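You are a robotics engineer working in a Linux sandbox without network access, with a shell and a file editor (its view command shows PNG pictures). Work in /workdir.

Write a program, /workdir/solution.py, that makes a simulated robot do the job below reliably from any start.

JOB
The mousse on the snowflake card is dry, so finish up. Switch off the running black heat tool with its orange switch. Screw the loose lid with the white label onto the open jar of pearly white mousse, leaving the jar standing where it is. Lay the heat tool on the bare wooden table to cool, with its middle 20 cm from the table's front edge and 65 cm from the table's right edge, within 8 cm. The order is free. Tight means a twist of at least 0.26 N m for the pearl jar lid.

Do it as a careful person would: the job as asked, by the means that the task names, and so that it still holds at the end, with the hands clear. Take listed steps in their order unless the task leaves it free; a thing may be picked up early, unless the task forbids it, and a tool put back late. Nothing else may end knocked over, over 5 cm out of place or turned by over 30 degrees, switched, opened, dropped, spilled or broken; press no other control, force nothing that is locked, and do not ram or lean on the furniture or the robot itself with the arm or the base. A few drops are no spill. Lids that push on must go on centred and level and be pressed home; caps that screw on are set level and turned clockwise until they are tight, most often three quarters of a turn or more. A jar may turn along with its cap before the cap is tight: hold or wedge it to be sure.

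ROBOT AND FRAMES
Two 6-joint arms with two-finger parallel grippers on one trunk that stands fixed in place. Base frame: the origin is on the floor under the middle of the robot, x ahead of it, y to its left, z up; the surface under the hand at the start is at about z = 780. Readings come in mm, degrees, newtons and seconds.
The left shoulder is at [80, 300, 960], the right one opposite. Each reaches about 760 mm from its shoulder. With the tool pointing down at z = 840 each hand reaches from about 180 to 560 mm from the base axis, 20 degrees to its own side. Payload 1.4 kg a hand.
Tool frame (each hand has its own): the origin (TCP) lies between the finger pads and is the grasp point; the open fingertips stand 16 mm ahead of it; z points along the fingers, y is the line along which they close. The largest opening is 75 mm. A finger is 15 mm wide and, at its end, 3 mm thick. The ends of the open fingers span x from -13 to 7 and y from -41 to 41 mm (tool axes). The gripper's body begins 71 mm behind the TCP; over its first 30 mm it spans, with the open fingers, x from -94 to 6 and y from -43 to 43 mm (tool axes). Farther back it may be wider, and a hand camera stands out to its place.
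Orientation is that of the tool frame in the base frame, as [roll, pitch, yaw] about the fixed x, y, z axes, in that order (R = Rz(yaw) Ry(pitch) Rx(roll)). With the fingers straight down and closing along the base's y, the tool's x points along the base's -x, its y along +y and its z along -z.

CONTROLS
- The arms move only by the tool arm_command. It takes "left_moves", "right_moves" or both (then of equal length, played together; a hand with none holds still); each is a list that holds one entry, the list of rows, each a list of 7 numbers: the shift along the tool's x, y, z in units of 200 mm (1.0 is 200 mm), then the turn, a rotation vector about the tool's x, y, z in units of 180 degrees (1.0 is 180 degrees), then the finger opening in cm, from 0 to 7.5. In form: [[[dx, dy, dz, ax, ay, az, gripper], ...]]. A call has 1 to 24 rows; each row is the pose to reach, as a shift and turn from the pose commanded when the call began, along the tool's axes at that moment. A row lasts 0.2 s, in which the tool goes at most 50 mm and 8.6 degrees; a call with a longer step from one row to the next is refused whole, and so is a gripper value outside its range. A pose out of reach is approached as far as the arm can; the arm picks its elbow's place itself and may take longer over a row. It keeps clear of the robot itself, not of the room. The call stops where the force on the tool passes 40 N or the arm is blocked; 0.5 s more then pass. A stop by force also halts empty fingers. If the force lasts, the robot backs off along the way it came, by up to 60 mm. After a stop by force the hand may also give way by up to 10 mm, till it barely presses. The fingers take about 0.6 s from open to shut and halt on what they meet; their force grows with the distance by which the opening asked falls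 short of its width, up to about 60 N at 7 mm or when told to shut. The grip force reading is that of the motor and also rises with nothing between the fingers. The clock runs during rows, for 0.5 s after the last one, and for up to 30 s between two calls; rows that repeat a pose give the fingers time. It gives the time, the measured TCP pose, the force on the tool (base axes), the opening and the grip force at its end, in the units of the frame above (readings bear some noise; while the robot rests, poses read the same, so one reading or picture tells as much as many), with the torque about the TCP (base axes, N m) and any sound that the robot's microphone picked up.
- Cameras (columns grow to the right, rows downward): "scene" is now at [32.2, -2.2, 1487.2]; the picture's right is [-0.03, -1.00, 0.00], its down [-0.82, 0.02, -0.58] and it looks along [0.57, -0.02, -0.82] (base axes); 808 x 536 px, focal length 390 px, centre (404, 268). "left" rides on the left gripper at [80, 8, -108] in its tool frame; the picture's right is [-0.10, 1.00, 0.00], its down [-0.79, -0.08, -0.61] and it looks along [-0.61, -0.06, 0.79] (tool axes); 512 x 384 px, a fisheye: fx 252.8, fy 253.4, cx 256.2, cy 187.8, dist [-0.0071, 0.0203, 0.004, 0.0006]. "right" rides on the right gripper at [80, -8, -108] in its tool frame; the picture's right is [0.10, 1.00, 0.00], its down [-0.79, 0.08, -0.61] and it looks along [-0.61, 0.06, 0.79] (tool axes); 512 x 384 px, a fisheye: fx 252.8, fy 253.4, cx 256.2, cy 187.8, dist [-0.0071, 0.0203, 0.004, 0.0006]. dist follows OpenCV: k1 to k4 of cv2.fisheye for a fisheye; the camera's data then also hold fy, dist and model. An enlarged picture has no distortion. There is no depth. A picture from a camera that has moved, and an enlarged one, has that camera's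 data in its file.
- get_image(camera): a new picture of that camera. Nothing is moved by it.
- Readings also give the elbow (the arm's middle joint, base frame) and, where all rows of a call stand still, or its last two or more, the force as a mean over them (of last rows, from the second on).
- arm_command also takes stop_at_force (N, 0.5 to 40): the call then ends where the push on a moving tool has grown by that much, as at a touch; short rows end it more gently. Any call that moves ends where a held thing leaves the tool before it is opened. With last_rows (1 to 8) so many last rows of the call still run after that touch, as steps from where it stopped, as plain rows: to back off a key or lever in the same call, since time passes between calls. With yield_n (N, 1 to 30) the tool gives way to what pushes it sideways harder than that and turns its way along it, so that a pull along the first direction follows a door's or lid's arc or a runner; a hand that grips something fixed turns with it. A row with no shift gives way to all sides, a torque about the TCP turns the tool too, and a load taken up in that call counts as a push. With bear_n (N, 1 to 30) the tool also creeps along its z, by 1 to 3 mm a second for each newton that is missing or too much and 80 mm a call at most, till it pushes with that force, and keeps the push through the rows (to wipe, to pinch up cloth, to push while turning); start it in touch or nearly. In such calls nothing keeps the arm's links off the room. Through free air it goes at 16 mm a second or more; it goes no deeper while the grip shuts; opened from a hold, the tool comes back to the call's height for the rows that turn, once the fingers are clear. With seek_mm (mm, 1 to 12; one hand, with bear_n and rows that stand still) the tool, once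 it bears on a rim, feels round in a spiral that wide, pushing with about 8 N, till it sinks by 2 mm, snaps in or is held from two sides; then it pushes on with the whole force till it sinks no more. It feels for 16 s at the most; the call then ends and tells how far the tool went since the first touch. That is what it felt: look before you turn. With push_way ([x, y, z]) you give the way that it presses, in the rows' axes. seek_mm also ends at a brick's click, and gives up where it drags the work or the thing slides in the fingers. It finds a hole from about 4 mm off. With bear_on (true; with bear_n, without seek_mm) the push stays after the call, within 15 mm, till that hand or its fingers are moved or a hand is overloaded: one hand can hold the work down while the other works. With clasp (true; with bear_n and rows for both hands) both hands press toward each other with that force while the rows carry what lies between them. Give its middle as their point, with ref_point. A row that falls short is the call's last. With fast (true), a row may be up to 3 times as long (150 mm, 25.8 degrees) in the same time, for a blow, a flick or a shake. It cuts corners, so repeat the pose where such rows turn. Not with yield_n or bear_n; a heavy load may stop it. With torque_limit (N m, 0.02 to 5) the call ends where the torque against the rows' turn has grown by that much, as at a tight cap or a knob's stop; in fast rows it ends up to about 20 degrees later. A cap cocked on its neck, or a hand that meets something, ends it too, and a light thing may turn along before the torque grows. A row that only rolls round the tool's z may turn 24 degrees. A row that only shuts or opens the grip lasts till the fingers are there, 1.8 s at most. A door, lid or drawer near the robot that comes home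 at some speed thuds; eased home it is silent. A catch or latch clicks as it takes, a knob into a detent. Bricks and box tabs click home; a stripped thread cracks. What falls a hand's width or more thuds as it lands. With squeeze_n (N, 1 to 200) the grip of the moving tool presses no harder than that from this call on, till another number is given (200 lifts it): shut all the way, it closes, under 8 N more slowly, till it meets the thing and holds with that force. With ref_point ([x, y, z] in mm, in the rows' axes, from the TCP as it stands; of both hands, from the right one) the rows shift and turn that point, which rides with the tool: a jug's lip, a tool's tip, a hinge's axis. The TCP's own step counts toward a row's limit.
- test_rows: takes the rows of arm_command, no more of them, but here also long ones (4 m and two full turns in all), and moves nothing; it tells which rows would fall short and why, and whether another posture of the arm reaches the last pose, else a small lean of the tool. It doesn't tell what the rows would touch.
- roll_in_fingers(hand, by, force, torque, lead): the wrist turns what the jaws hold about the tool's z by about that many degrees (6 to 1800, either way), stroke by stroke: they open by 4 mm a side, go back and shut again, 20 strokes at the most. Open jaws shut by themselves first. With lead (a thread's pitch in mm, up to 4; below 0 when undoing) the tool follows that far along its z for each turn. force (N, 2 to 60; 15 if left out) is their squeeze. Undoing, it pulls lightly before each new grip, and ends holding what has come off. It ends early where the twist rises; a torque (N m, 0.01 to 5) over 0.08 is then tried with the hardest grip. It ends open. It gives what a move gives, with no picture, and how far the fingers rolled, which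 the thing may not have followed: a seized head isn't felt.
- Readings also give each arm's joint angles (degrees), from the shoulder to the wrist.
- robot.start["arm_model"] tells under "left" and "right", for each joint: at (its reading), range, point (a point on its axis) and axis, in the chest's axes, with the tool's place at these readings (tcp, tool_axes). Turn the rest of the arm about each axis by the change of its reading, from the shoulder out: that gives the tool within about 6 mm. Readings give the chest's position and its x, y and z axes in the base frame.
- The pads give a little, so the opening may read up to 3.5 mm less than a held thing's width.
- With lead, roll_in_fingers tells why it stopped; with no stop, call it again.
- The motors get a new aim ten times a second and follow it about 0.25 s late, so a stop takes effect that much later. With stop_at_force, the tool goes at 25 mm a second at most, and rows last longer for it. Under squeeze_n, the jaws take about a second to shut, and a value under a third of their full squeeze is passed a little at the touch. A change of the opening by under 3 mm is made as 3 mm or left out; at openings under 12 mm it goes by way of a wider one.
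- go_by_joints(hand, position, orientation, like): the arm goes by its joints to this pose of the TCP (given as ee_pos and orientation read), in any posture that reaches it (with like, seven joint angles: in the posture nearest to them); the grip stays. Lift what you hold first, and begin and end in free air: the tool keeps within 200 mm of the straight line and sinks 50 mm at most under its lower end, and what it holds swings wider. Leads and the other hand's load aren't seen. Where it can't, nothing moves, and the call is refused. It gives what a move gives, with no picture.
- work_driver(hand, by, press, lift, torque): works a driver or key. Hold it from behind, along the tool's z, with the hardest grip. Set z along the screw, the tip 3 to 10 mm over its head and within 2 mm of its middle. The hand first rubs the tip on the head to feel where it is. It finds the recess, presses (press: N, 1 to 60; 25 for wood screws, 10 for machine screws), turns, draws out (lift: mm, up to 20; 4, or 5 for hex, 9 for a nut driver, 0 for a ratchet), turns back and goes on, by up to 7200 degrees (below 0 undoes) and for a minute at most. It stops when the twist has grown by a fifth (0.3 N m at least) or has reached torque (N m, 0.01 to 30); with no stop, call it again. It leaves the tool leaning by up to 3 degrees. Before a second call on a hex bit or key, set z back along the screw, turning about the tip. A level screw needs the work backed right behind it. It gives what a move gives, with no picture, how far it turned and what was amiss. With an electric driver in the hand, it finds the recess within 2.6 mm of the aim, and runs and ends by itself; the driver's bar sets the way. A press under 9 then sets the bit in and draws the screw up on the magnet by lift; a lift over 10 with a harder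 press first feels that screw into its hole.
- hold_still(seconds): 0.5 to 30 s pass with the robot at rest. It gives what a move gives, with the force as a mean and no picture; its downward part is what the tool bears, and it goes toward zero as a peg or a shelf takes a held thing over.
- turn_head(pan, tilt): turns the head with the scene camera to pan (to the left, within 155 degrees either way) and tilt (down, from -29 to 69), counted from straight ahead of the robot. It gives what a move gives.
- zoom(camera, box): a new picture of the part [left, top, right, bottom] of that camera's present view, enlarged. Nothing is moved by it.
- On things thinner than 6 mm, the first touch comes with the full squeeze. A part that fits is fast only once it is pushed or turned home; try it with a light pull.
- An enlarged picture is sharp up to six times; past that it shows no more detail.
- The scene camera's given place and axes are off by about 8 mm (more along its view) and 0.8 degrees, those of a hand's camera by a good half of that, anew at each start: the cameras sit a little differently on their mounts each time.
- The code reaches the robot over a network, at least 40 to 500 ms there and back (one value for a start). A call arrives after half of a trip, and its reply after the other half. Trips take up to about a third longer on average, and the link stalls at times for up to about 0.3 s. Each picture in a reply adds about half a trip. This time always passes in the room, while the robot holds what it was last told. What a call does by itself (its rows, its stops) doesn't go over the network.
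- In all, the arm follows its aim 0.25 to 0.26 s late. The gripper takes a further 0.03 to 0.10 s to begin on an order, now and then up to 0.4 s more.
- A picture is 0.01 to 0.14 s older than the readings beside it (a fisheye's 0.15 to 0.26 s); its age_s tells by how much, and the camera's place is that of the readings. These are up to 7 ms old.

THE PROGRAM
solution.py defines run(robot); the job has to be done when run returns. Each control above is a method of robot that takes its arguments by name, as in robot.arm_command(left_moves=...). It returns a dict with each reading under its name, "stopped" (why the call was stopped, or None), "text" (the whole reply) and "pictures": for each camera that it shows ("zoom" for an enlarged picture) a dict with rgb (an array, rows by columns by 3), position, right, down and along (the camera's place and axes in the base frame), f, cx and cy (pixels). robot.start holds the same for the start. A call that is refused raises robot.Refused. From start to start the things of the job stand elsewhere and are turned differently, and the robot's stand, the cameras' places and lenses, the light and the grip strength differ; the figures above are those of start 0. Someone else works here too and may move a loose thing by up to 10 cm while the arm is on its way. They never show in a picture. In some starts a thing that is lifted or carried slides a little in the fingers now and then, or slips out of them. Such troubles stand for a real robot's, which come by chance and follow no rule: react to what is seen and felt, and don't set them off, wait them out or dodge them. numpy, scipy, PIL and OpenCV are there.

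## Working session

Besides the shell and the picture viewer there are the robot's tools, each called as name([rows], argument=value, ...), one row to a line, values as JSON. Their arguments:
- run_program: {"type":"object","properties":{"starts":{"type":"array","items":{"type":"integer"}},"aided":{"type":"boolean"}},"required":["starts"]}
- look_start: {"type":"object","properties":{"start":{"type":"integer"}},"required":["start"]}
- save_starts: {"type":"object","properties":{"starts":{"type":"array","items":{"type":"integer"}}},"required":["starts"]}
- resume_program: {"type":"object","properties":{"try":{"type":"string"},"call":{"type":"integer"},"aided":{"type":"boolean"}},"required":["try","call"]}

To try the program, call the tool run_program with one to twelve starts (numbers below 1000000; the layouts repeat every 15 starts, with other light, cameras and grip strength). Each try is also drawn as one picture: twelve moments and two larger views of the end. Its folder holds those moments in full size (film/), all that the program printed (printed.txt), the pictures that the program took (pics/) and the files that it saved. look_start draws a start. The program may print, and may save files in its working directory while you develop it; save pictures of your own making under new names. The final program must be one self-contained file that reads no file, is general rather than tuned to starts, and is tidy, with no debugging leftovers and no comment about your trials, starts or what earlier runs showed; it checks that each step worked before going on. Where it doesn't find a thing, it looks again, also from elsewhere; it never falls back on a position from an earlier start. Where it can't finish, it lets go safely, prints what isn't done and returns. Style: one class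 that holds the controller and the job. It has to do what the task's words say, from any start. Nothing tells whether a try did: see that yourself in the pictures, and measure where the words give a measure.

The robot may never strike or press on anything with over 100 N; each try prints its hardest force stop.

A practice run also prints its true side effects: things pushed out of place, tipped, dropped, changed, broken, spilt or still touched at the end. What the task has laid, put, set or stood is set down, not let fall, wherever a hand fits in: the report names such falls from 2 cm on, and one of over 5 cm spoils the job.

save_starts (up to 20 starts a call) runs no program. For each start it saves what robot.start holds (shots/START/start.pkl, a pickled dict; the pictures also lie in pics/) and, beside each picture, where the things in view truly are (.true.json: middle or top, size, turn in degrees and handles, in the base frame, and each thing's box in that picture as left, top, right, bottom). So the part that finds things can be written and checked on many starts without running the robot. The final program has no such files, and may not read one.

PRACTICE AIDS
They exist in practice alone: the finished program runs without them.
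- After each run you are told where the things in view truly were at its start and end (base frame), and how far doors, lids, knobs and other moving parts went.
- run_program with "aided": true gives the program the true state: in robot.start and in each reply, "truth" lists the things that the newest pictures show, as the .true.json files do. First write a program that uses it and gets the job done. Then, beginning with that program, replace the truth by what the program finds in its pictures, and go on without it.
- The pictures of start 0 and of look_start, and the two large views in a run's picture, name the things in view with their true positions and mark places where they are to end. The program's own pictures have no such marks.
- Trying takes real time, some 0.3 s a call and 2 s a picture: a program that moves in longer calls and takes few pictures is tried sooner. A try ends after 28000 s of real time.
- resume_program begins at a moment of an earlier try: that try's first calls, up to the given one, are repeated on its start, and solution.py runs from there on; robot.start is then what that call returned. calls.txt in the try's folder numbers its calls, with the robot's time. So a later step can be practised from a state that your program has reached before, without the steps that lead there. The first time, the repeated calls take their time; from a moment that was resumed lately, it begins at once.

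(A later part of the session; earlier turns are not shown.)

run_program(starts=[107,112,113,114,115,116,117,118,119], aided=false)

```text
start 107: the program ran to its end; ended at 277 s after 293 calls; force stops 0; side effects: none; picture: runs/039_start107/film.png
truly, at the start (base frame, mm): heat tool switch middle [617.0, -153.0, 841.0], turned to 14.0 degrees (shut 0.0, open 14.0); pearl mousse jar middle [420.0, -60.0, 795.0], turned 141.0 degrees; heat tool middle [641.0, -128.0, 813.0], turned 45.0 degrees; craft table middle [702.0, -50.0, 390.0], turned -90.0 degrees; craft spatula middle [400.0, 354.0, 786.0], turned -90.0 degrees; pearl jar lid middle [440.0, 110.0, 787.0], turned -90.0 degrees; plain teal card middle [595.0, 335.0, 780.0], its own corners [[536.0, 401.0, 780.0], [546.0, 261.0, 780.0], [654.0, 269.0, 780.0], [644.0, 409.0, 780.0]], 100% lying open; heat tool cord middle [655.0, -459.0, 788.0]; right tape strip middle [683.0, -182.0, 789.0], turned -90.0 degrees; wire stand middle [682.0, -152.0, 813.0], turned to 0.0 degrees (shut 0.0, open 65.0); white card middle [730.0, 340.0, 780.0], its own corners [[682.0, 414.0, 780.0], [670.0, 275.0, 780.0], [778.0, 266.0, 780.0], [790.0, 405.0, 780.0]], 100% lying open; snowflake stencil middle [677.0, -107.0, 787.0], turned -84.0 degrees; left tape strip middle [643.0, -46.0, 789.0], turned -90.0 degrees; glass craft mat middle [733.0, -59.0, 783.0], turned -90.0 degrees; heat tool plug middle [680.0, -625.0, 828.0], turned -90.0 degrees; far tape strip middle [763.0, -85.0, 789.0], turned -90.0 degrees
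truly, at the end (base frame, mm): heat tool switch middle [418.0, -317.0, 834.0], turned to -0.1 degrees (shut 0.0, open 14.0); pearl mousse jar middle [419.0, -65.0, 795.0], turned 117.0 degrees; heat tool middle [431.0, -284.0, 806.0], turned 67.0 degrees; craft table middle [702.0, -50.0, 390.0], turned -90.0 degrees; craft spatula middle [400.0, 354.0, 786.0], turned -90.0 degrees; wire stand middle [478.0, -291.0, 804.0], turned to 0.0 degrees (shut 0.0, open 65.0); plain teal card middle [595.0, 335.0, 780.0], its own corners [[536.0, 401.0, 780.0], [546.0, 261.0, 780.0], [654.0, 269.0, 780.0], [644.0, 409.0, 780.0]], 100% lying open; pearl jar lid middle [419.0, -65.0, 806.0], turned -32.0 degrees; heat tool cord middle [605.0, -501.0, 788.0]
truly, parts that move: heat tool switch turns from 0 (shut) to 14 (open) degrees: 14 at the start, -2.1 to 14 on the way, -0.1 at the end; wire stand turns from 0 (shut) to 65 (open) degrees: 0 at the start, 0 to 0 on the way, 0 at the end
   grasp right [44.5 26. ]
The job is done. [27. 31. 31. 27. 29. 28.] 27

start 112: the program ran to its end; ended at 246 s after 257 calls; force stops 0; side effects: none; picture: runs/039_start112/film.png
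truly, at the start (base frame, mm): heat tool switch middle [617.0, -103.0, 841.0], turned to 14.0 degrees (shut 0.0, open 14.0); pearl mousse jar middle [432.0, 69.0, 795.0], turned 82.0 degrees; heat tool middle [641.0, -78.0, 813.0], turned 45.0 degrees; craft table middle [702.0, 0.0, 390.0], turned -90.0 degrees; craft spatula middle [400.0, 404.0, 786.0], turned -90.0 degrees; pearl jar lid middle [440.0, 160.0, 787.0], turned -90.0 degrees; plain teal card middle [595.0, 385.0, 780.0], its own corners [[536.0, 451.0, 780.0], [546.0, 311.0, 780.0], [654.0, 319.0, 780.0], [644.0, 459.0, 780.0]], 100% lying open; heat tool cord middle [655.0, -409.0, 788.0]; right tape strip middle [683.0, -132.0, 789.0], turned -90.0 degrees; wire stand middle [682.0, -102.0, 813.0], turned to 0.0 degrees (shut 0.0, open 65.0); white card middle [730.0, 390.0, 780.0], its own corners [[682.0, 464.0, 780.0], [670.0, 325.0, 780.0], [778.0, 316.0, 780.0], [790.0, 455.0, 780.0]], 100% lying open; snowflake stencil middle [677.0, -57.0, 787.0], turned -84.0 degrees; left tape strip middle [643.0, 4.0, 789.0], turned -90.0 degrees; heat tool plug middle [680.0, -575.0, 828.0], turned -90.0 degrees; teal snowflake card middle [712.0, 46.0, 787.0], its own corners [[625.0, 62.0, 787.0], [718.0, -43.0, 788.0], [798.0, 29.0, 787.0], [706.0, 134.0, 787.0]], 100% lying open
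truly, at the end (base frame, mm): heat tool switch middle [434.0, -223.0, 834.0], turned to -0.1 degrees (shut 0.0, open 14.0); pearl mousse jar middle [442.0, 77.0, 795.0], turned 63.0 degrees; heat tool middle [441.0, -189.0, 806.0], turned 76.0 degrees; craft table middle [702.0, 0.0, 390.0], turned -90.0 degrees; craft spatula middle [400.0, 404.0, 786.0], turned -90.0 degrees; wire stand middle [488.0, -188.0, 804.0], turned to 0.0 degrees (shut 0.0, open 65.0); plain teal card middle [595.0, 385.0, 780.0], its own corners [[536.0, 451.0, 780.0], [546.0, 311.0, 780.0], [654.0, 319.0, 780.0], [644.0, 459.0, 780.0]], 100% lying open; heat tool cord middle [622.0, -442.0, 788.0]; pearl jar lid middle [442.0, 77.0, 806.0], turned -22.0 degrees
truly, parts that move: heat tool switch turns from 0 (shut) to 14 (open) degrees: 14 at the start, -2.6 to 14 on the way, -0.1 at the end; wire stand turns from 0 (shut) to 65 (open) degrees: 0 at the start, 0 to 0 on the way, 0 at the end
   grasp left [39. 10.]
The job is done. [ 3.  8. 32. 29. 32. 30.] 21

start 113: the program ran to its end; ended at 248 s after 270 calls; force stops 0; side effects: none; picture: runs/039_start113/film.png
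truly, at the start (base frame, mm): heat tool switch middle [617.0, -53.0, 841.0], turned to 14.0 degrees (shut 0.0, open 14.0); pearl mousse jar middle [477.0, 96.0, 795.0], turned -6.0 degrees; heat tool middle [641.0, -28.0, 813.0], turned 45.0 degrees; craft table middle [702.0, 50.0, 390.0], turned -90.0 degrees; pearl jar lid middle [440.0, 210.0, 787.0], turned -90.0 degrees; craft spatula middle [400.0, 454.0, 786.0], turned -90.0 degrees; plain teal card middle [595.0, 435.0, 780.0], its own corners [[536.0, 501.0, 780.0], [546.0, 361.0, 780.0], [654.0, 369.0, 780.0], [644.0, 509.0, 780.0]], 100% lying open; heat tool cord middle [655.0, -359.0, 788.0]; left tape strip middle [643.0, 54.0, 789.0], turned -90.0 degrees; heat tool plug middle [680.0, -525.0, 828.0], turned -90.0 degrees; right tape strip middle [683.0, -82.0, 789.0], turned -90.0 degrees; white card middle [730.0, 440.0, 780.0], its own corners [[682.0, 514.0, 780.0], [670.0, 375.0, 780.0], [778.0, 366.0, 780.0], [790.0, 505.0, 780.0]], 100% lying open; wire stand middle [682.0, -52.0, 813.0], turned to 0.0 degrees (shut 0.0, open 65.0); teal snowflake card middle [712.0, 96.0, 787.0], its own corners [[625.0, 112.0, 787.0], [718.0, 7.0, 788.0], [798.0, 79.0, 787.0], [706.0, 184.0, 787.0]], 100% lying open; snowflake stencil middle [677.0, -7.0, 787.0], turned -84.0 degrees; glass craft mat middle [733.0, 41.0, 783.0], turned -90.0 degrees
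truly, at the end (base frame, mm): heat tool switch middle [450.0, -192.0, 834.0], turned to -0.1 degrees (shut 0.0, open 14.0); pearl mousse jar middle [481.0, 97.0, 795.0], turned -12.0 degrees; heat tool middle [458.0, -158.0, 806.0], turned 76.0 degrees; craft table middle [702.0, 50.0, 390.0], turned -90.0 degrees; craft spatula middle [400.0, 454.0, 786.0], turned -90.0 degrees; plain teal card middle [595.0, 435.0, 780.0], its own corners [[536.0, 501.0, 780.0], [546.0, 361.0, 780.0], [654.0, 369.0, 780.0], [644.0, 509.0, 780.0]], 100% lying open; wire stand middle [505.0, -158.0, 806.0], turned to 0.0 degrees (shut 0.0, open 65.0); heat tool cord middle [636.0, -400.0, 788.0]; pearl jar lid middle [481.0, 97.0, 806.0], turned -11.0 degrees; heat tool plug middle [680.0, -525.0, 828.0], turned -90.0 degrees
truly, parts that move: heat tool switch turns from 0 (shut) to 14 (open) degrees: 14 at the start, -3.2 to 14 on the way, -0.1 at the end; wire stand turns from 0 (shut) to 65 (open) degrees: 0 at the start, 0 to 0 on the way, 0 at the end
   grasp left [-10.5  10. ]
The job is done. [ 8. 28. 31. 33. 30. 31.] 21

start 114: the program ran to its end; ended at 256 s after 295 calls; force stops 0; side effects: none; picture: runs/039_start114/film.png
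truly, at the start (base frame, mm): heat tool switch middle [567.0, -53.0, 841.0], turned to 14.0 degrees (shut 0.0, open 14.0); pearl mousse jar middle [330.0, 51.0, 795.0], turned 143.0 degrees; heat tool middle [591.0, -28.0, 813.0], turned 45.0 degrees; craft table middle [652.0, 50.0, 390.0], turned -90.0 degrees; pearl jar lid middle [390.0, 210.0, 787.0], turned -90.0 degrees; craft spatula middle [350.0, 454.0, 786.0], turned -90.0 degrees; plain teal card middle [545.0, 435.0, 780.0], its own corners [[486.0, 501.0, 780.0], [496.0, 361.0, 780.0], [604.0, 369.0, 780.0], [594.0, 509.0, 780.0]], 100% lying open; heat tool cord middle [605.0, -359.0, 788.0]; heat tool plug middle [630.0, -525.0, 828.0], turned -90.0 degrees; left tape strip middle [593.0, 54.0, 789.0], turned -90.0 degrees; white card middle [680.0, 440.0, 780.0], its own corners [[632.0, 514.0, 780.0], [620.0, 375.0, 780.0], [728.0, 366.0, 780.0], [740.0, 505.0, 780.0]], 100% lying open; right tape strip middle [633.0, -82.0, 789.0], turned -90.0 degrees; wire stand middle [632.0, -52.0, 813.0], turned to 0.0 degrees (shut 0.0, open 65.0); teal snowflake card middle [662.0, 96.0, 787.0], its own corners [[575.0, 112.0, 787.0], [668.0, 7.0, 788.0], [748.0, 79.0, 787.0], [656.0, 184.0, 787.0]], 100% lying open; snowflake stencil middle [627.0, -7.0, 787.0], turned -84.0 degrees; glass craft mat middle [683.0, 41.0, 783.0], turned -90.0 degrees
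truly, at the end (base frame, mm): heat tool switch middle [385.0, -187.0, 834.0], turned to -0.1 degrees (shut 0.0, open 14.0); pearl mousse jar middle [330.0, 46.0, 795.0], turned 134.0 degrees; heat tool middle [390.0, -152.0, 806.0], turned 81.0 degrees; craft table middle [652.0, 50.0, 390.0], turned -90.0 degrees; craft spatula middle [350.0, 454.0, 786.0], turned -90.0 degrees; plain teal card middle [545.0, 435.0, 780.0], its own corners [[486.0, 501.0, 780.0], [496.0, 361.0, 780.0], [604.0, 369.0, 780.0], [594.0, 509.0, 780.0]], 100% lying open; wire stand middle [437.0, -148.0, 804.0], turned to 0.0 degrees (shut 0.0, open 65.0); heat tool cord middle [583.0, -398.0, 788.0]; pearl jar lid middle [330.0, 46.0, 806.0], turned -21.0 degrees; heat tool plug middle [630.0, -525.0, 828.0], turned -90.0 degrees; white card middle [680.0, 440.0, 780.0], its own corners [[632.0, 514.0, 780.0], [620.0, 375.0, 780.0], [728.0, 366.0, 780.0], [740.0, 505.0, 780.0]], 100% lying open
truly, parts that move: heat tool switch turns from 0 (shut) to 14 (open) degrees: 14 at the start, -2.6 to 14 on the way, -0.1 at the end; wire stand turns from 0 (shut) to 65 (open) degrees: 0 at the start, 0 to 0 on the way, 0 at the end
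   grasp left [-16.1  10. ]
The job is done. [-1. 10. 32. 34. 34. 32.] 20

start 115: the program ran to its end; ended at 270 s after 302 calls; force stops 0; side effects: none; picture: runs/039_start115/film.png
truly, at the start (base frame, mm): heat tool switch middle [567.0, -103.0, 841.0], turned to 14.0 degrees (shut 0.0, open 14.0); pearl mousse jar middle [413.0, -17.0, 795.0], turned -124.0 degrees; heat tool middle [591.0, -78.0, 813.0], turned 45.0 degrees; craft table middle [652.0, 0.0, 390.0], turned -90.0 degrees; pearl jar lid middle [390.0, 160.0, 787.0], turned -90.0 degrees; craft spatula middle [350.0, 404.0, 786.0], turned -90.0 degrees; plain teal card middle [545.0, 385.0, 780.0], its own corners [[486.0, 451.0, 780.0], [496.0, 311.0, 780.0], [604.0, 319.0, 780.0], [594.0, 459.0, 780.0]], 100% lying open; heat tool cord middle [605.0, -409.0, 788.0]; right tape strip middle [633.0, -132.0, 789.0], turned -90.0 degrees; white card middle [680.0, 390.0, 780.0], its own corners [[632.0, 464.0, 780.0], [620.0, 325.0, 780.0], [728.0, 316.0, 780.0], [740.0, 455.0, 780.0]], 100% lying open; wire stand middle [632.0, -102.0, 813.0], turned to 0.0 degrees (shut 0.0, open 65.0); snowflake stencil middle [627.0, -57.0, 787.0], turned -84.0 degrees; left tape strip middle [593.0, 4.0, 789.0], turned -90.0 degrees; heat tool plug middle [630.0, -575.0, 828.0], turned -90.0 degrees; teal snowflake card middle [662.0, 46.0, 787.0], its own corners [[575.0, 62.0, 787.0], [668.0, -43.0, 788.0], [748.0, 29.0, 787.0], [656.0, 134.0, 787.0]], 100% lying open; far tape strip middle [713.0, -35.0, 789.0], turned -90.0 degrees
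truly, at the end (base frame, mm): heat tool switch middle [402.0, -243.0, 834.0], turned to -0.1 degrees (shut 0.0, open 14.0); pearl mousse jar middle [416.0, -26.0, 795.0], turned -138.0 degrees; heat tool middle [393.0, -209.0, 806.0], turned 102.0 degrees; craft table middle [652.0, 0.0, 390.0], turned -90.0 degrees; craft spatula middle [350.0, 404.0, 786.0], turned -90.0 degrees; wire stand middle [436.0, -188.0, 804.0], turned to 0.0 degrees (shut 0.0, open 65.0); plain teal card middle [545.0, 385.0, 780.0], its own corners [[486.0, 451.0, 780.0], [496.0, 311.0, 780.0], [604.0, 319.0, 780.0], [594.0, 459.0, 780.0]], 100% lying open; heat tool cord middle [623.0, -455.0, 787.0]; heat tool plug middle [630.0, -575.0, 828.0], turned -90.0 degrees; pearl jar lid middle [416.0, -26.0, 806.0], turned -20.0 degrees; white card middle [680.0, 390.0, 780.0], its own corners [[632.0, 464.0, 780.0], [620.0, 325.0, 780.0], [728.0, 316.0, 780.0], [740.0, 455.0, 780.0]], 100% lying open
truly, parts that move: heat tool switch turns from 0 (shut) to 14 (open) degrees: 14 at the start, -2 to 14 on the way, -0.1 at the end; wire stand turns from 0 (shut) to 65 (open) degrees: 0 at the start, 0 to 0.1 on the way, 0 at the end
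   grasp left [-21.9  10. ]
The job is done. [10. 29. 32. 31. 25. 30.] 22

start 116: the program ran to its end; ended at 261 s after 279 calls; force stops 0; side effects: none; picture: runs/039_start116/film.png
truly, at the start (base frame, mm): heat tool switch middle [517.0, -103.0, 841.0], turned to 14.0 degrees (shut 0.0, open 14.0); pearl mousse jar middle [312.0, 26.0, 795.0], turned -48.0 degrees; heat tool middle [541.0, -78.0, 813.0], turned 45.0 degrees; craft table middle [602.0, 0.0, 390.0], turned -90.0 degrees; plain teal card middle [495.0, 385.0, 780.0], its own corners [[436.0, 451.0, 780.0], [446.0, 311.0, 780.0], [554.0, 319.0, 780.0], [544.0, 459.0, 780.0]], 100% lying open; pearl jar lid middle [340.0, 160.0, 787.0], turned -90.0 degrees; craft spatula middle [300.0, 404.0, 786.0], turned -90.0 degrees; heat tool cord middle [555.0, -409.0, 788.0]; right tape strip middle [583.0, -132.0, 789.0], turned -90.0 degrees; white card middle [630.0, 390.0, 780.0], its own corners [[582.0, 464.0, 780.0], [570.0, 325.0, 780.0], [678.0, 316.0, 780.0], [690.0, 455.0, 780.0]], 100% lying open; wire stand middle [582.0, -102.0, 813.0], turned to 0.0 degrees (shut 0.0, open 65.0); snowflake stencil middle [577.0, -57.0, 787.0], turned -84.0 degrees; heat tool plug middle [580.0, -575.0, 828.0], turned -90.0 degrees; left tape strip middle [543.0, 4.0, 789.0], turned -90.0 degrees; teal snowflake card middle [612.0, 46.0, 787.0], its own corners [[525.0, 62.0, 787.0], [618.0, -43.0, 788.0], [698.0, 29.0, 787.0], [606.0, 134.0, 787.0]], 100% lying open; brown gift tag middle [750.0, 370.0, 781.0], turned -82.0 degrees
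truly, at the end (base frame, mm): heat tool switch middle [362.0, -237.0, 834.0], turned to -0.1 degrees (shut 0.0, open 14.0); pearl mousse jar middle [325.0, 20.0, 795.0], turned -60.0 degrees; heat tool middle [359.0, -202.0, 806.0], turned 93.0 degrees; craft table middle [602.0, 0.0, 390.0], turned -90.0 degrees; craft spatula middle [300.0, 404.0, 786.0], turned -90.0 degrees; plain teal card middle [495.0, 385.0, 780.0], its own corners [[436.0, 451.0, 780.0], [446.0, 311.0, 780.0], [554.0, 319.0, 780.0], [544.0, 459.0, 780.0]], 100% lying open; wire stand middle [403.0, -188.0, 804.0], turned to 0.0 degrees (shut 0.0, open 65.0); heat tool cord middle [564.0, -452.0, 787.0]; heat tool plug middle [580.0, -575.0, 828.0], turned -90.0 degrees; white card middle [630.0, 390.0, 780.0], its own corners [[582.0, 464.0, 780.0], [570.0, 325.0, 780.0], [678.0, 316.0, 780.0], [690.0, 455.0, 780.0]], 100% lying open; pearl jar lid middle [325.0, 20.0, 806.0], turned -26.0 degrees; cotton rag middle [545.0, 696.0, 781.0], its own corners [[427.0, 809.0, 781.0], [428.0, 593.0, 781.0], [647.0, 592.0, 781.0], [647.0, 807.0, 782.0]], 100% lying open; right tape strip middle [583.0, -132.0, 789.0], turned -90.0 degrees
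truly, parts that move: heat tool switch turns from 0 (shut) to 14 (open) degrees: 14 at the start, -2.4 to 14 on the way, -0.1 at the end; wire stand turns from 0 (shut) to 65 (open) degrees: 0 at the start, 0 to 0 on the way, 0 at the end
   grasp left [-27.  10.]
The job is done. [ 5. 26. 35. 31. 33. 30.] 22

start 117: the program ran to its end; ended at 336 s after 310 calls; force stops 0; side effects: none; picture: runs/039_start117/film.png
truly, at the start (base frame, mm): heat tool switch middle [567.0, -53.0, 841.0], turned to 14.0 degrees (shut 0.0, open 14.0); pearl mousse jar middle [306.0, 93.0, 795.0], turned -135.0 degrees; heat tool middle [591.0, -28.0, 813.0], turned 45.0 degrees; craft table middle [652.0, 50.0, 390.0], turned -90.0 degrees; pearl jar lid middle [390.0, 210.0, 787.0], turned -90.0 degrees; craft spatula middle [350.0, 454.0, 786.0], turned -90.0 degrees; plain teal card middle [545.0, 435.0, 780.0], its own corners [[486.0, 501.0, 780.0], [496.0, 361.0, 780.0], [604.0, 369.0, 780.0], [594.0, 509.0, 780.0]], 100% lying open; heat tool cord middle [605.0, -359.0, 788.0]; heat tool plug middle [630.0, -525.0, 828.0], turned -90.0 degrees; left tape strip middle [593.0, 54.0, 789.0], turned -90.0 degrees; white card middle [680.0, 440.0, 780.0], its own corners [[632.0, 514.0, 780.0], [620.0, 375.0, 780.0], [728.0, 366.0, 780.0], [740.0, 505.0, 780.0]], 100% lying open; right tape strip middle [633.0, -82.0, 789.0], turned -90.0 degrees; wire stand middle [632.0, -52.0, 813.0], turned to 0.0 degrees (shut 0.0, open 65.0); teal snowflake card middle [662.0, 96.0, 787.0], its own corners [[575.0, 112.0, 787.0], [668.0, 7.0, 788.0], [748.0, 79.0, 787.0], [656.0, 184.0, 787.0]], 100% lying open; snowflake stencil middle [627.0, -7.0,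 787.0], turned -84.0 degrees; glass craft mat middle [683.0, 41.0, 783.0], turned -90.0 degrees
truly, at the end (base frame, mm): heat tool switch middle [379.0, -192.0, 834.0], turned to -0.1 degrees (shut 0.0, open 14.0); pearl mousse jar middle [319.0, 85.0, 795.0], turned -143.0 degrees; heat tool middle [388.0, -158.0, 806.0], turned 73.0 degrees; craft table middle [652.0, 50.0, 390.0], turned -90.0 degrees; craft spatula middle [350.0, 454.0, 786.0], turned -90.0 degrees; plain teal card middle [545.0, 435.0, 780.0], its own corners [[486.0, 501.0, 780.0], [496.0, 361.0, 780.0], [604.0, 369.0, 780.0], [594.0, 509.0, 780.0]], 100% lying open; wire stand middle [435.0, -160.0, 804.0], turned to 0.0 degrees (shut 0.0, open 65.0); heat tool cord middle [567.0, -397.0, 788.0]; pearl jar lid middle [319.0, 85.0, 806.0], turned -27.0 degrees; heat tool plug middle [630.0, -525.0, 828.0], turned -90.0 degrees; white card middle [680.0, 440.0, 780.0], its own corners [[632.0, 514.0, 780.0], [620.0, 375.0, 780.0], [728.0, 366.0, 780.0], [740.0, 505.0, 780.0]], 100% lying open
truly, parts that move: heat tool switch turns from 0 (shut) to 14 (open) degrees: 14 at the start, -2.5 to 14 on the way, -0.1 at the end; wire stand turns from 0 (shut) to 65 (open) degrees: 0 at the start, 0 to 0 on the way, 0 at the end
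Trouble: the hand's camera doesn't show the heat tool
   grasp left [-15.1  10. ]
The job is done. [27. 26. 32. 34. 31. 30.] 24

start 118: the program ran to its end; ended at 318 s after 296 calls; force stops 0; side effects: none; picture: runs/039_start118/film.png
truly, at the start (base frame, mm): heat tool switch middle [567.0, -103.0, 841.0], turned to 14.0 degrees (shut 0.0, open 14.0); pearl mousse jar middle [361.0, -31.0, 795.0], turned 48.0 degrees; heat tool middle [591.0, -78.0, 813.0], turned 45.0 degrees; craft table middle [652.0, 0.0, 390.0], turned -90.0 degrees; pearl jar lid middle [390.0, 160.0, 787.0], turned -90.0 degrees; craft spatula middle [350.0, 404.0, 786.0], turned -90.0 degrees; plain teal card middle [545.0, 385.0, 780.0], its own corners [[486.0, 451.0, 780.0], [496.0, 311.0, 780.0], [604.0, 319.0, 780.0], [594.0, 459.0, 780.0]], 100% lying open; heat tool cord middle [605.0, -409.0, 788.0]; right tape strip middle [633.0, -132.0, 789.0], turned -90.0 degrees; wire stand middle [632.0, -102.0, 813.0], turned to 0.0 degrees (shut 0.0, open 65.0); white card middle [680.0, 390.0, 780.0], its own corners [[632.0, 464.0, 780.0], [620.0, 325.0, 780.0], [728.0, 316.0, 780.0], [740.0, 455.0, 780.0]], 100% lying open; snowflake stencil middle [627.0, -57.0, 787.0], turned -84.0 degrees; heat tool plug middle [630.0, -575.0, 828.0], turned -90.0 degrees; left tape strip middle [593.0, 4.0, 789.0], turned -90.0 degrees; teal snowflake card middle [662.0, 46.0, 787.0], its own corners [[575.0, 62.0, 787.0], [668.0, -43.0, 788.0], [748.0, 29.0, 787.0], [656.0, 134.0, 787.0]], 100% lying open; far tape strip middle [713.0, -35.0, 789.0], turned -90.0 degrees
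truly, at the end (base frame, mm): heat tool switch middle [394.0, -230.0, 834.0], turned to -0.1 degrees (shut 0.0, open 14.0); pearl mousse jar middle [373.0, -35.0, 795.0], turned 43.0 degrees; heat tool middle [404.0, -197.0, 806.0], turned 70.0 degrees; craft table middle [652.0, 0.0, 390.0], turned -90.0 degrees; craft spatula middle [350.0, 404.0, 786.0], turned -90.0 degrees; wire stand middle [451.0, -202.0, 804.0], turned to 0.0 degrees (shut 0.0, open 65.0); plain teal card middle [545.0, 385.0, 780.0], its own corners [[486.0, 451.0, 780.0], [496.0, 311.0, 780.0], [604.0, 319.0, 780.0], [594.0, 459.0, 780.0]], 100% lying open; heat tool cord middle [569.0, -443.0, 788.0]; pearl jar lid middle [373.0, -35.0, 806.0], turned -27.0 degrees; heat tool plug middle [630.0, -575.0, 828.0], turned -90.0 degrees; white card middle [680.0, 390.0, 780.0], its own corners [[632.0, 464.0, 780.0], [620.0, 325.0, 780.0], [728.0, 316.0, 780.0], [740.0, 455.0, 780.0]], 100% lying open
truly, parts that move: heat tool switch turns from 0 (shut) to 14 (open) degrees: 14 at the start, -2.4 to 14 on the way, -0.1 at the end; wire stand turns from 0 (shut) to 65 (open) degrees: 0 at the start, 0 to 0 on the way, 0 at the end
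   grasp left [-20.8  10. ]
The job is done. [24. 29. 25. 32. 30. 29.] 24

start 119: the program ran to its end; ended at 349 s after 335 calls; force stops 0; side effects: none; picture: runs/039_start119/film.png
truly, at the start (base frame, mm): heat tool switch middle [517.0, -103.0, 841.0], turned to 14.0 degrees (shut 0.0, open 14.0); pearl mousse jar middle [277.0, 72.0, 795.0], turned 4.0 degrees; heat tool middle [541.0, -78.0, 813.0], turned 45.0 degrees; craft table middle [602.0, 0.0, 390.0], turned -90.0 degrees; plain teal card middle [495.0, 385.0, 780.0], its own corners [[436.0, 451.0, 780.0], [446.0, 311.0, 780.0], [554.0, 319.0, 780.0], [544.0, 459.0, 780.0]], 100% lying open; pearl jar lid middle [340.0, 160.0, 787.0], turned -90.0 degrees; craft spatula middle [300.0, 404.0, 786.0], turned -90.0 degrees; heat tool cord middle [555.0, -409.0, 788.0]; right tape strip middle [583.0, -132.0, 789.0], turned -90.0 degrees; white card middle [630.0, 390.0, 780.0], its own corners [[582.0, 464.0, 780.0], [570.0, 325.0, 780.0], [678.0, 316.0, 780.0], [690.0, 455.0, 780.0]], 100% lying open; wire stand middle [582.0, -102.0, 813.0], turned to 0.0 degrees (shut 0.0, open 65.0); snowflake stencil middle [577.0, -57.0, 787.0], turned -84.0 degrees; heat tool plug middle [580.0, -575.0, 828.0], turned -90.0 degrees; left tape strip middle [543.0, 4.0, 789.0], turned -90.0 degrees; teal snowflake card middle [612.0, 46.0, 787.0], its own corners [[525.0, 62.0, 787.0], [618.0, -43.0, 788.0], [698.0, 29.0, 787.0], [606.0, 134.0, 787.0]], 100% lying open; brown gift tag middle [750.0, 370.0, 781.0], turned -82.0 degrees
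truly, at the end (base frame, mm): heat tool switch middle [364.0, -219.0, 834.0], turned to -0.1 degrees (shut 0.0, open 14.0); pearl mousse jar middle [278.0, 74.0, 795.0], turned -5.0 degrees; heat tool middle [358.0, -184.0, 806.0], turned 97.0 degrees; craft table middle [602.0, 0.0, 390.0], turned -90.0 degrees; craft spatula middle [300.0, 404.0, 786.0], turned -90.0 degrees; plain teal card middle [495.0, 385.0, 780.0], its own corners [[436.0, 451.0, 780.0], [446.0, 311.0, 780.0], [554.0, 319.0, 780.0], [544.0, 459.0, 780.0]], 100% lying open; wire stand middle [402.0, -167.0, 804.0], turned to 0.0 degrees (shut 0.0, open 65.0); heat tool cord middle [562.0, -448.0, 787.0]; pearl jar lid middle [278.0, 74.0, 806.0], turned -30.0 degrees; heat tool plug middle [580.0, -575.0, 828.0], turned -90.0 degrees; white card middle [630.0, 390.0, 780.0], its own corners [[582.0, 464.0, 780.0], [570.0, 325.0, 780.0], [678.0, 316.0, 780.0], [690.0, 455.0, 780.0]], 100% lying open; cotton rag middle [545.0, 696.0, 781.0], its own corners [[427.0, 809.0, 781.0], [428.0, 593.0, 781.0], [647.0, 592.0, 781.0], [647.0, 807.0, 782.0]], 100% lying open; right tape strip middle [583.0, -132.0, 789.0], turned -90.0 degrees
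truly, parts that move: heat tool switch turns from 0 (shut) to 14 (open) degrees: 14 at the start, -2.2 to 14 on the way, -0.1 at the end; wire stand turns from 0 (shut) to 65 (open) degrees: 0 at the start, 0 to 0 on the way, 0 at the end
   grasp left [-25.2  10. ]
The job is done. [15. 15.  9. 33. 34. 31.] 35
```

```bash
cd /workdir; for r in runs/038* runs/039*; do echo "$r hooks $(grep -c '^p20' $r/log.txt) looks $(grep -c 'offset' $r/log.txt) rocker $(grep -c 'level_rocker/bear' $r/log.txt) strokes $(grep -c '^p-' $r/log.txt) : $(grep -E '^p(5|15) ' $r/log.txt | awk '{printf "%d ", $2*100}')"; done; grep -B8 -A6 Trouble runs/039_start117/log.txt | cut -c1-150; grep -E "lid \[|offset|^grip" runs/039_start107/log.txt | sed -n 1,14p | cut -c1-130
```

```text
runs/038_start0 hooks 1 looks 1 rocker 3 strokes 1 : 13 11 12 10 13 11 13 10 8 10 8 10 12 12 9 16 37 38 38 38 39 42 41 42 40 
runs/038_start1 hooks 1 looks 2 rocker 3 strokes 1 : 14 15 12 14 12 12 8 11 11 6 7 7 3 4 -1 14 31 43 40 42 43 43 
runs/038_start3 hooks 1 looks 1 rocker 6 strokes 1 : 14 13 11 14 12 9 11 8 12 12 12 8 8 13 11 17 37 41 44 40 41 
runs/038_start4 hooks 1 looks 1 rocker 3 strokes 1 : 14 11 10 9 10 11 7 8 6 9 8 2 -2 4 8 7 32 38 38 40 42 
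runs/038_start5 hooks 1 looks 1 rocker 9 strokes 2 : 13 10 17 13 14 11 13 10 15 7 9 11 13 14 14 15 28 34 36 41 44 43 42 
runs/038_start6 hooks 1 looks 1 rocker 3 strokes 2 : 15 14 14 10 11 13 11 11 12 7 10 14 12 15 13 20 14 35 42 40 39 43 39 41 
runs/039_start107 hooks 1 looks 2 rocker 3 strokes 2 : 8 10 5 10 12 7 15 14 11 13 12 12 16 17 19 6 16 35 37 37 36 38 42 42 38 40 39 
runs/039_start112 hooks 1 looks 1 rocker 3 strokes 1 : 13 14 15 12 15 12 10 8 9 7 3 10 8 4 7 15 20 44 41 44 42 
runs/039_start113 hooks 1 looks 1 rocker 3 strokes 1 : 17 16 20 16 8 9 11 5 5 5 2 1 6 3 -3 18 38 41 43 40 41 
runs/039_start114 hooks 1 looks 2 rocker 3 strokes 2 : 6 7 12 16 11 13 15 14 18 15 7 9 9 14 13 23 46 48 48 46 
runs/039_start115 hooks 1 looks 2 rocker 6 strokes 1 : 15 13 17 13 14 17 12 9 14 13 13 11 8 12 6 16 23 42 46 45 39 44 
runs/039_start116 hooks 1 looks 1 rocker 3 strokes 1 : 17 20 18 20 16 16 9 9 13 12 8 11 15 8 14 15 20 42 51 47 49 46 
runs/039_start117 hooks 1 looks 2 rocker 3 strokes 1 : 17 17 18 16 20 14 11 13 8 14 10 9 5 5 5 15 28 37 42 41 47 49 46 45 
runs/039_start118 hooks 1 looks 2 rocker 3 strokes 2 : 10 7 12 12 10 14 9 14 12 9 9 14 12 6 11 11 26 28 35 40 36 43 41 40 
runs/039_start119 hooks 1 looks 1 rocker 3 strokes 2 : 9 15 16 10 8 9 3 4 3 11 15 10 11 6 8 6 24 33 31 41 35 33 35 34 35 27 32 33 25 23 24 17 42 42 40 
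eat_tool/carry_heat_tool r t 17.7 [547.6 -78.5 935.5] F [-6.7 -2.5 -1.9] T [-3. -3. -5.] w 75.0  
    tool [549.1 -70.6 808.2] [44.9  2.6  0.8] 13.4 True end [ 9.8 -4.6 79.4]
Trouble: the hand's camera doesn't show the heat tool
eat_tool/carry_heat_tool r t 38.5 [548.  -79.4 931.7] F [-7.2 -4.2 -2.6] T [-2.  2. -5.] w 75.0  
    tool [549.  -71.3 808.6] [44.9  2.6  0.8] 12.9 True end [ 9.6 -5.2 77.9]
    tool [551.3 -70.3 808.4] [46.5  2.9  1.3] 11.4 True end [13.   2.9 26.6]
l/carry_heat_tool/settle r t 49.5 [566.  -55.7 809.5] F [-5.5 -2.8  0.1] T [ 0.  4. -6.] w 75.0  
l/carry_heat_tool/settle r t 50.6 [569.4 -53.1 808.2] F [-6.1 -2.   0.7] T [ 0. -1. -6.] w 75.0  
l/carry_heat_tool/settle r t 51.7 [569.5 -54.  808.6] F [ 3.5  1.9 -0.2] T [-5. -6.  0.] w 75.0  
grip r t 24.5 [ 621.6 -147.3  818.4] F [-6.4 -1.4  1.1] T [-1.  5. -6.] w 51.8  
grip r t 49.7 [ 415.3 -313.8  802.2] F [-0.3 -0.7  2. ] T [-4.  6. -1.] w 74.8  
grip r t 62.5 [ 425.6 -344.   942.6] F [-5.9  0.6 -1.6] T [-5. -2.  5.] w 13.8  
grip r t 84.6 [ 420.6 -319.9  874.5] F [-1.9  0.2 -0.7] T [1. 1. 5.] w 75.0  
    lid [441.7 125.  798.8] [-3.1 -0.7] rel [29.3 35.8 72.8]
    lid [438.4 125.8 800.4] [-3. -1.] rel [28.7  3.6 20.5]
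    lid [436.6 125.8 800.5] [-3. -1.] rel [19.1  0.5 -3.5]
grip r t 109.0 [429.5 117.4 805.8] F [-0.7 -0.8  2. ] T [13.  1. -8.] w 71.4  
    lid [437.5 125.2 801.1] [-2.9 -1. ] rel [-7.8  0.   9.3]
    offset [ 24.5 -25.5  53. ] true  held [-7.7  0.1  9.3] [-23.8  -0.1]
    offset [20.1  4.7 59.1] true  held [-7.6  0.1  9.4] [-23.8  -0.1]
grip r t 138.6 [413.6 -53.4 826.2] F [-1.  -0.6  0.5] T [ 0. -3. -2.] w 75.0  
    lid [427.1 -53.4 814.8] [-3.   0.4] rel [18.3 34.4 61.8]
    lid [424.6 -49.2 819.6] [-3.6 -0.9] rel [21.  -2.9 23.3]
```

```bash
cd /workdir && ls src dev && wc -l src/*.py && cat src/00_head.py src/01_const.py
```

```text
dev:
base.py
dbg.py
e1.py
e10.py
e11.py
e12.py
e13.py
e14.py
e15.py
e16.py
e17.py
e18.py
e19.py
e2.py
e20.py
e3.py
e4.py
e5.py
e6.py
e7.py
e8.py
e9.py
ed.py
kin.py
lib.py
mk.sh
mont.py
show.py
sumlid.py
t_lab.py
t_lab2.py
t_m.py
t_rim.py
t_tool.py
t_z.py
vis.py

src:
00_head.py
01_const.py
02_vision.py
03_tool.py
04_scene.py
10_arm.py
20_cal.py
30_tool.py
40_lid.py
50_job.py
  109 src/00_head.py
   12 src/01_const.py
  125 src/02_vision.py
   93 src/03_tool.py
   65 src/04_scene.py
  193 src/10_arm.py
   70 src/20_cal.py
  136 src/30_tool.py
  313 src/40_lid.py
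   34 src/50_job.py
 1150 total
"""Switch off the heat tool, screw the lid onto the mousse jar and lay the heat tool down to cool.

Lengths are in mm and angles in degrees. A pose is a position and a rotation matrix in the base frame.
"""
import contextlib
import itertools
from typing import NamedTuple

import cv2
import numpy as np
from scipy.ndimage import distance_transform_edt, gaussian_filter, gaussian_filter1d, map_coordinates
from scipy.optimize import least_squares
from scipy.spatial.transform import Rotation

X, Y, Z = np.eye(3)
TABLE_Z = 780.0
GOAL_FROM_CORNER = np.array([200.0, 650.0, 0.0])

# The arms. Points of the fingers are in the tool's frame; stiffness is in N m a radian.
JOINTS = [0, 1, 3, 4, 5, 6]
DEAD_BAND = np.array([0.15, 0.6, 0.3, 0.15, 0.18, 0.25])
STIFFNESS = np.array([80.0, 80.0, 80.0, 10.0, 10.0, 10.0])
PARKED = np.array([270.0, 400.0, 900.0])
TIP, FINGER_END, PAD = np.array([6.5, 0.0, 16.0]), np.array([1.0, 0.0, 16.0]), np.array([0.0, 0.0, 11.0])
OPEN, SQUEEZE, WRIST = 7.5, 55.0, 200.0

# The heat tool. Points are in the frame of its orange ring: x to the nozzle, z to the rocker.
TOOL_RADIUS, RING_RADIUS, RING_WIDTH = 26.0, 25.3, 5.0
TOOL_MIDDLE, WAIST, LAMP = np.array([57.0, 0.0, 0.0]), np.array([23.0, 0.0, 0.0]), np.array([-8.1, 0.0, 25.5])
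PIVOT, ROCKER_TOP = np.array([21.8, 0.0, 27.0]), np.array([21.8, 0.0, 32.5])
HEEL, TOOL_WEIGHT = np.array([-25.0, 0.0, -26.0]), 3.5
ROCKER, ROCKER_ON = np.array([12.8, 6.7, 3.7]), 14.0
TOOL_PARTS = np.vstack([np.outer(np.linspace(-65, 179, 10), X), [61.0, -54.0, 0.0]])
TOOL_GIRTHS = np.array([8.0, 22.0, 26.0, 26.0, 26.0, 26.0, 26.0, 26.0, 25.0, 13.0, 3.0])

# The jar and its lid. A zone is a ring's inner radius, outer radius and weight.
JAR_RADIUS, JAR_HEIGHT, THREAD_PITCH = 35.0, 30.0, 4.0
LID_RADIUS, LID_HEIGHT, LABEL_RADIUS = 36.5, 13.5, 29.2
LABEL_ZONES = [(25.7, 28.9, 1.0), (30.1, 34.2, -1.0)]
MOUSSE_ZONES = [(0.0, 30.0, 1.0), (33.0, 40.0, -1.0)]
RIM_ZONES = [(29.0, 30.2, -0.55), (30.2, 31.8, 1.0), (31.8, 32.8, -0.45)]
LID_LEAN, LID_PUSH, HOOK_TILT = 10.0, 35.0, 8.0
SEAL_TWIST, TIGHT = 0.11, 0.28


def unit(v):
    return v / np.linalg.norm(v, axis=-1, keepdims=True)


def turn(axis, degrees):
    return Rotation.from_rotvec(np.asarray(axis, float) * degrees, degrees=True).as_matrix()


def rotvec(R):
    return Rotation.from_matrix(R).as_rotvec(degrees=True)


def heading(v):
    return np.degrees(np.arctan2(v[1], v[0]))


def pointing(yaw, lean=0.0):
    """Fingers down, closing across the heading yaw, their tips leaning out along it."""
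    return turn(Z, yaw) @ turn(Y, -lean) @ np.diag([-1.0, 1.0, -1.0])


def tilting(start, end):
    """The least turn that takes one direction to another."""
    return Rotation.align_vectors([end], [start])[0].as_matrix()


def angle_between(a, b):
    return np.degrees(np.arccos(np.clip(unit(a) @ unit(b), -1, 1)))


def camera_axes(pic):
    return Rotation.from_matrix(np.array([pic["right"], pic["down"], pic["along"]]).T).as_matrix()


def project(pic, points):
    """Pixels of points in the base frame."""
    c = (np.asarray(points, float) - pic["position"]) @ camera_axes(pic)
    xy = c[..., :2] / np.maximum(c[..., 2:], 1e-3)
    if pic.get("model") == "fisheye":
        r = np.linalg.norm(xy, axis=-1, keepdims=True) + 1e-9
        angle = np.arctan(r)
        xy = xy / r * angle * np.polyval([*pic["dist"][::-1], 1.0], angle ** 2)
    return xy * [pic["f"], pic.get("fy", pic["f"])] + [pic["cx"], pic["cy"]]


def rays(pic, pixels):
    """Directions of pixels of a picture without distortion."""
    xy = (np.asarray(pixels, float) - [pic["cx"], pic["cy"]]) / pic["f"]
    return np.concatenate([xy, np.ones_like(xy[..., :1])], -1) @ camera_axes(pic).T


def on_plane(pic, pixels, point, normal=Z):
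    d = rays(pic, pixels)
    eye = np.asarray(pic["position"], float)
    return eye + d * (((point - eye) @ normal) / (d @ normal))[..., None]


def sample(image, pixels):
    return map_coordinates(image, [pixels[..., 1] - 0.5, pixels[..., 0] - 0.5], order=1, mode="nearest")


def on_side(hand, point):
    """A point of the robot's left side, or its mirror image for the right hand."""
    return np.array(point, float) * [1, 1 if hand == "left" else -1, 1]


class Unfinished(Exception):
    """A step of the job could not be done."""


class Mishap(Exception):
    """Something went amiss that calls for a fresh look and another go."""


class Cramped(Mishap):
    """A push was not begun because the arm's aim would lie in the robot's own body."""
```

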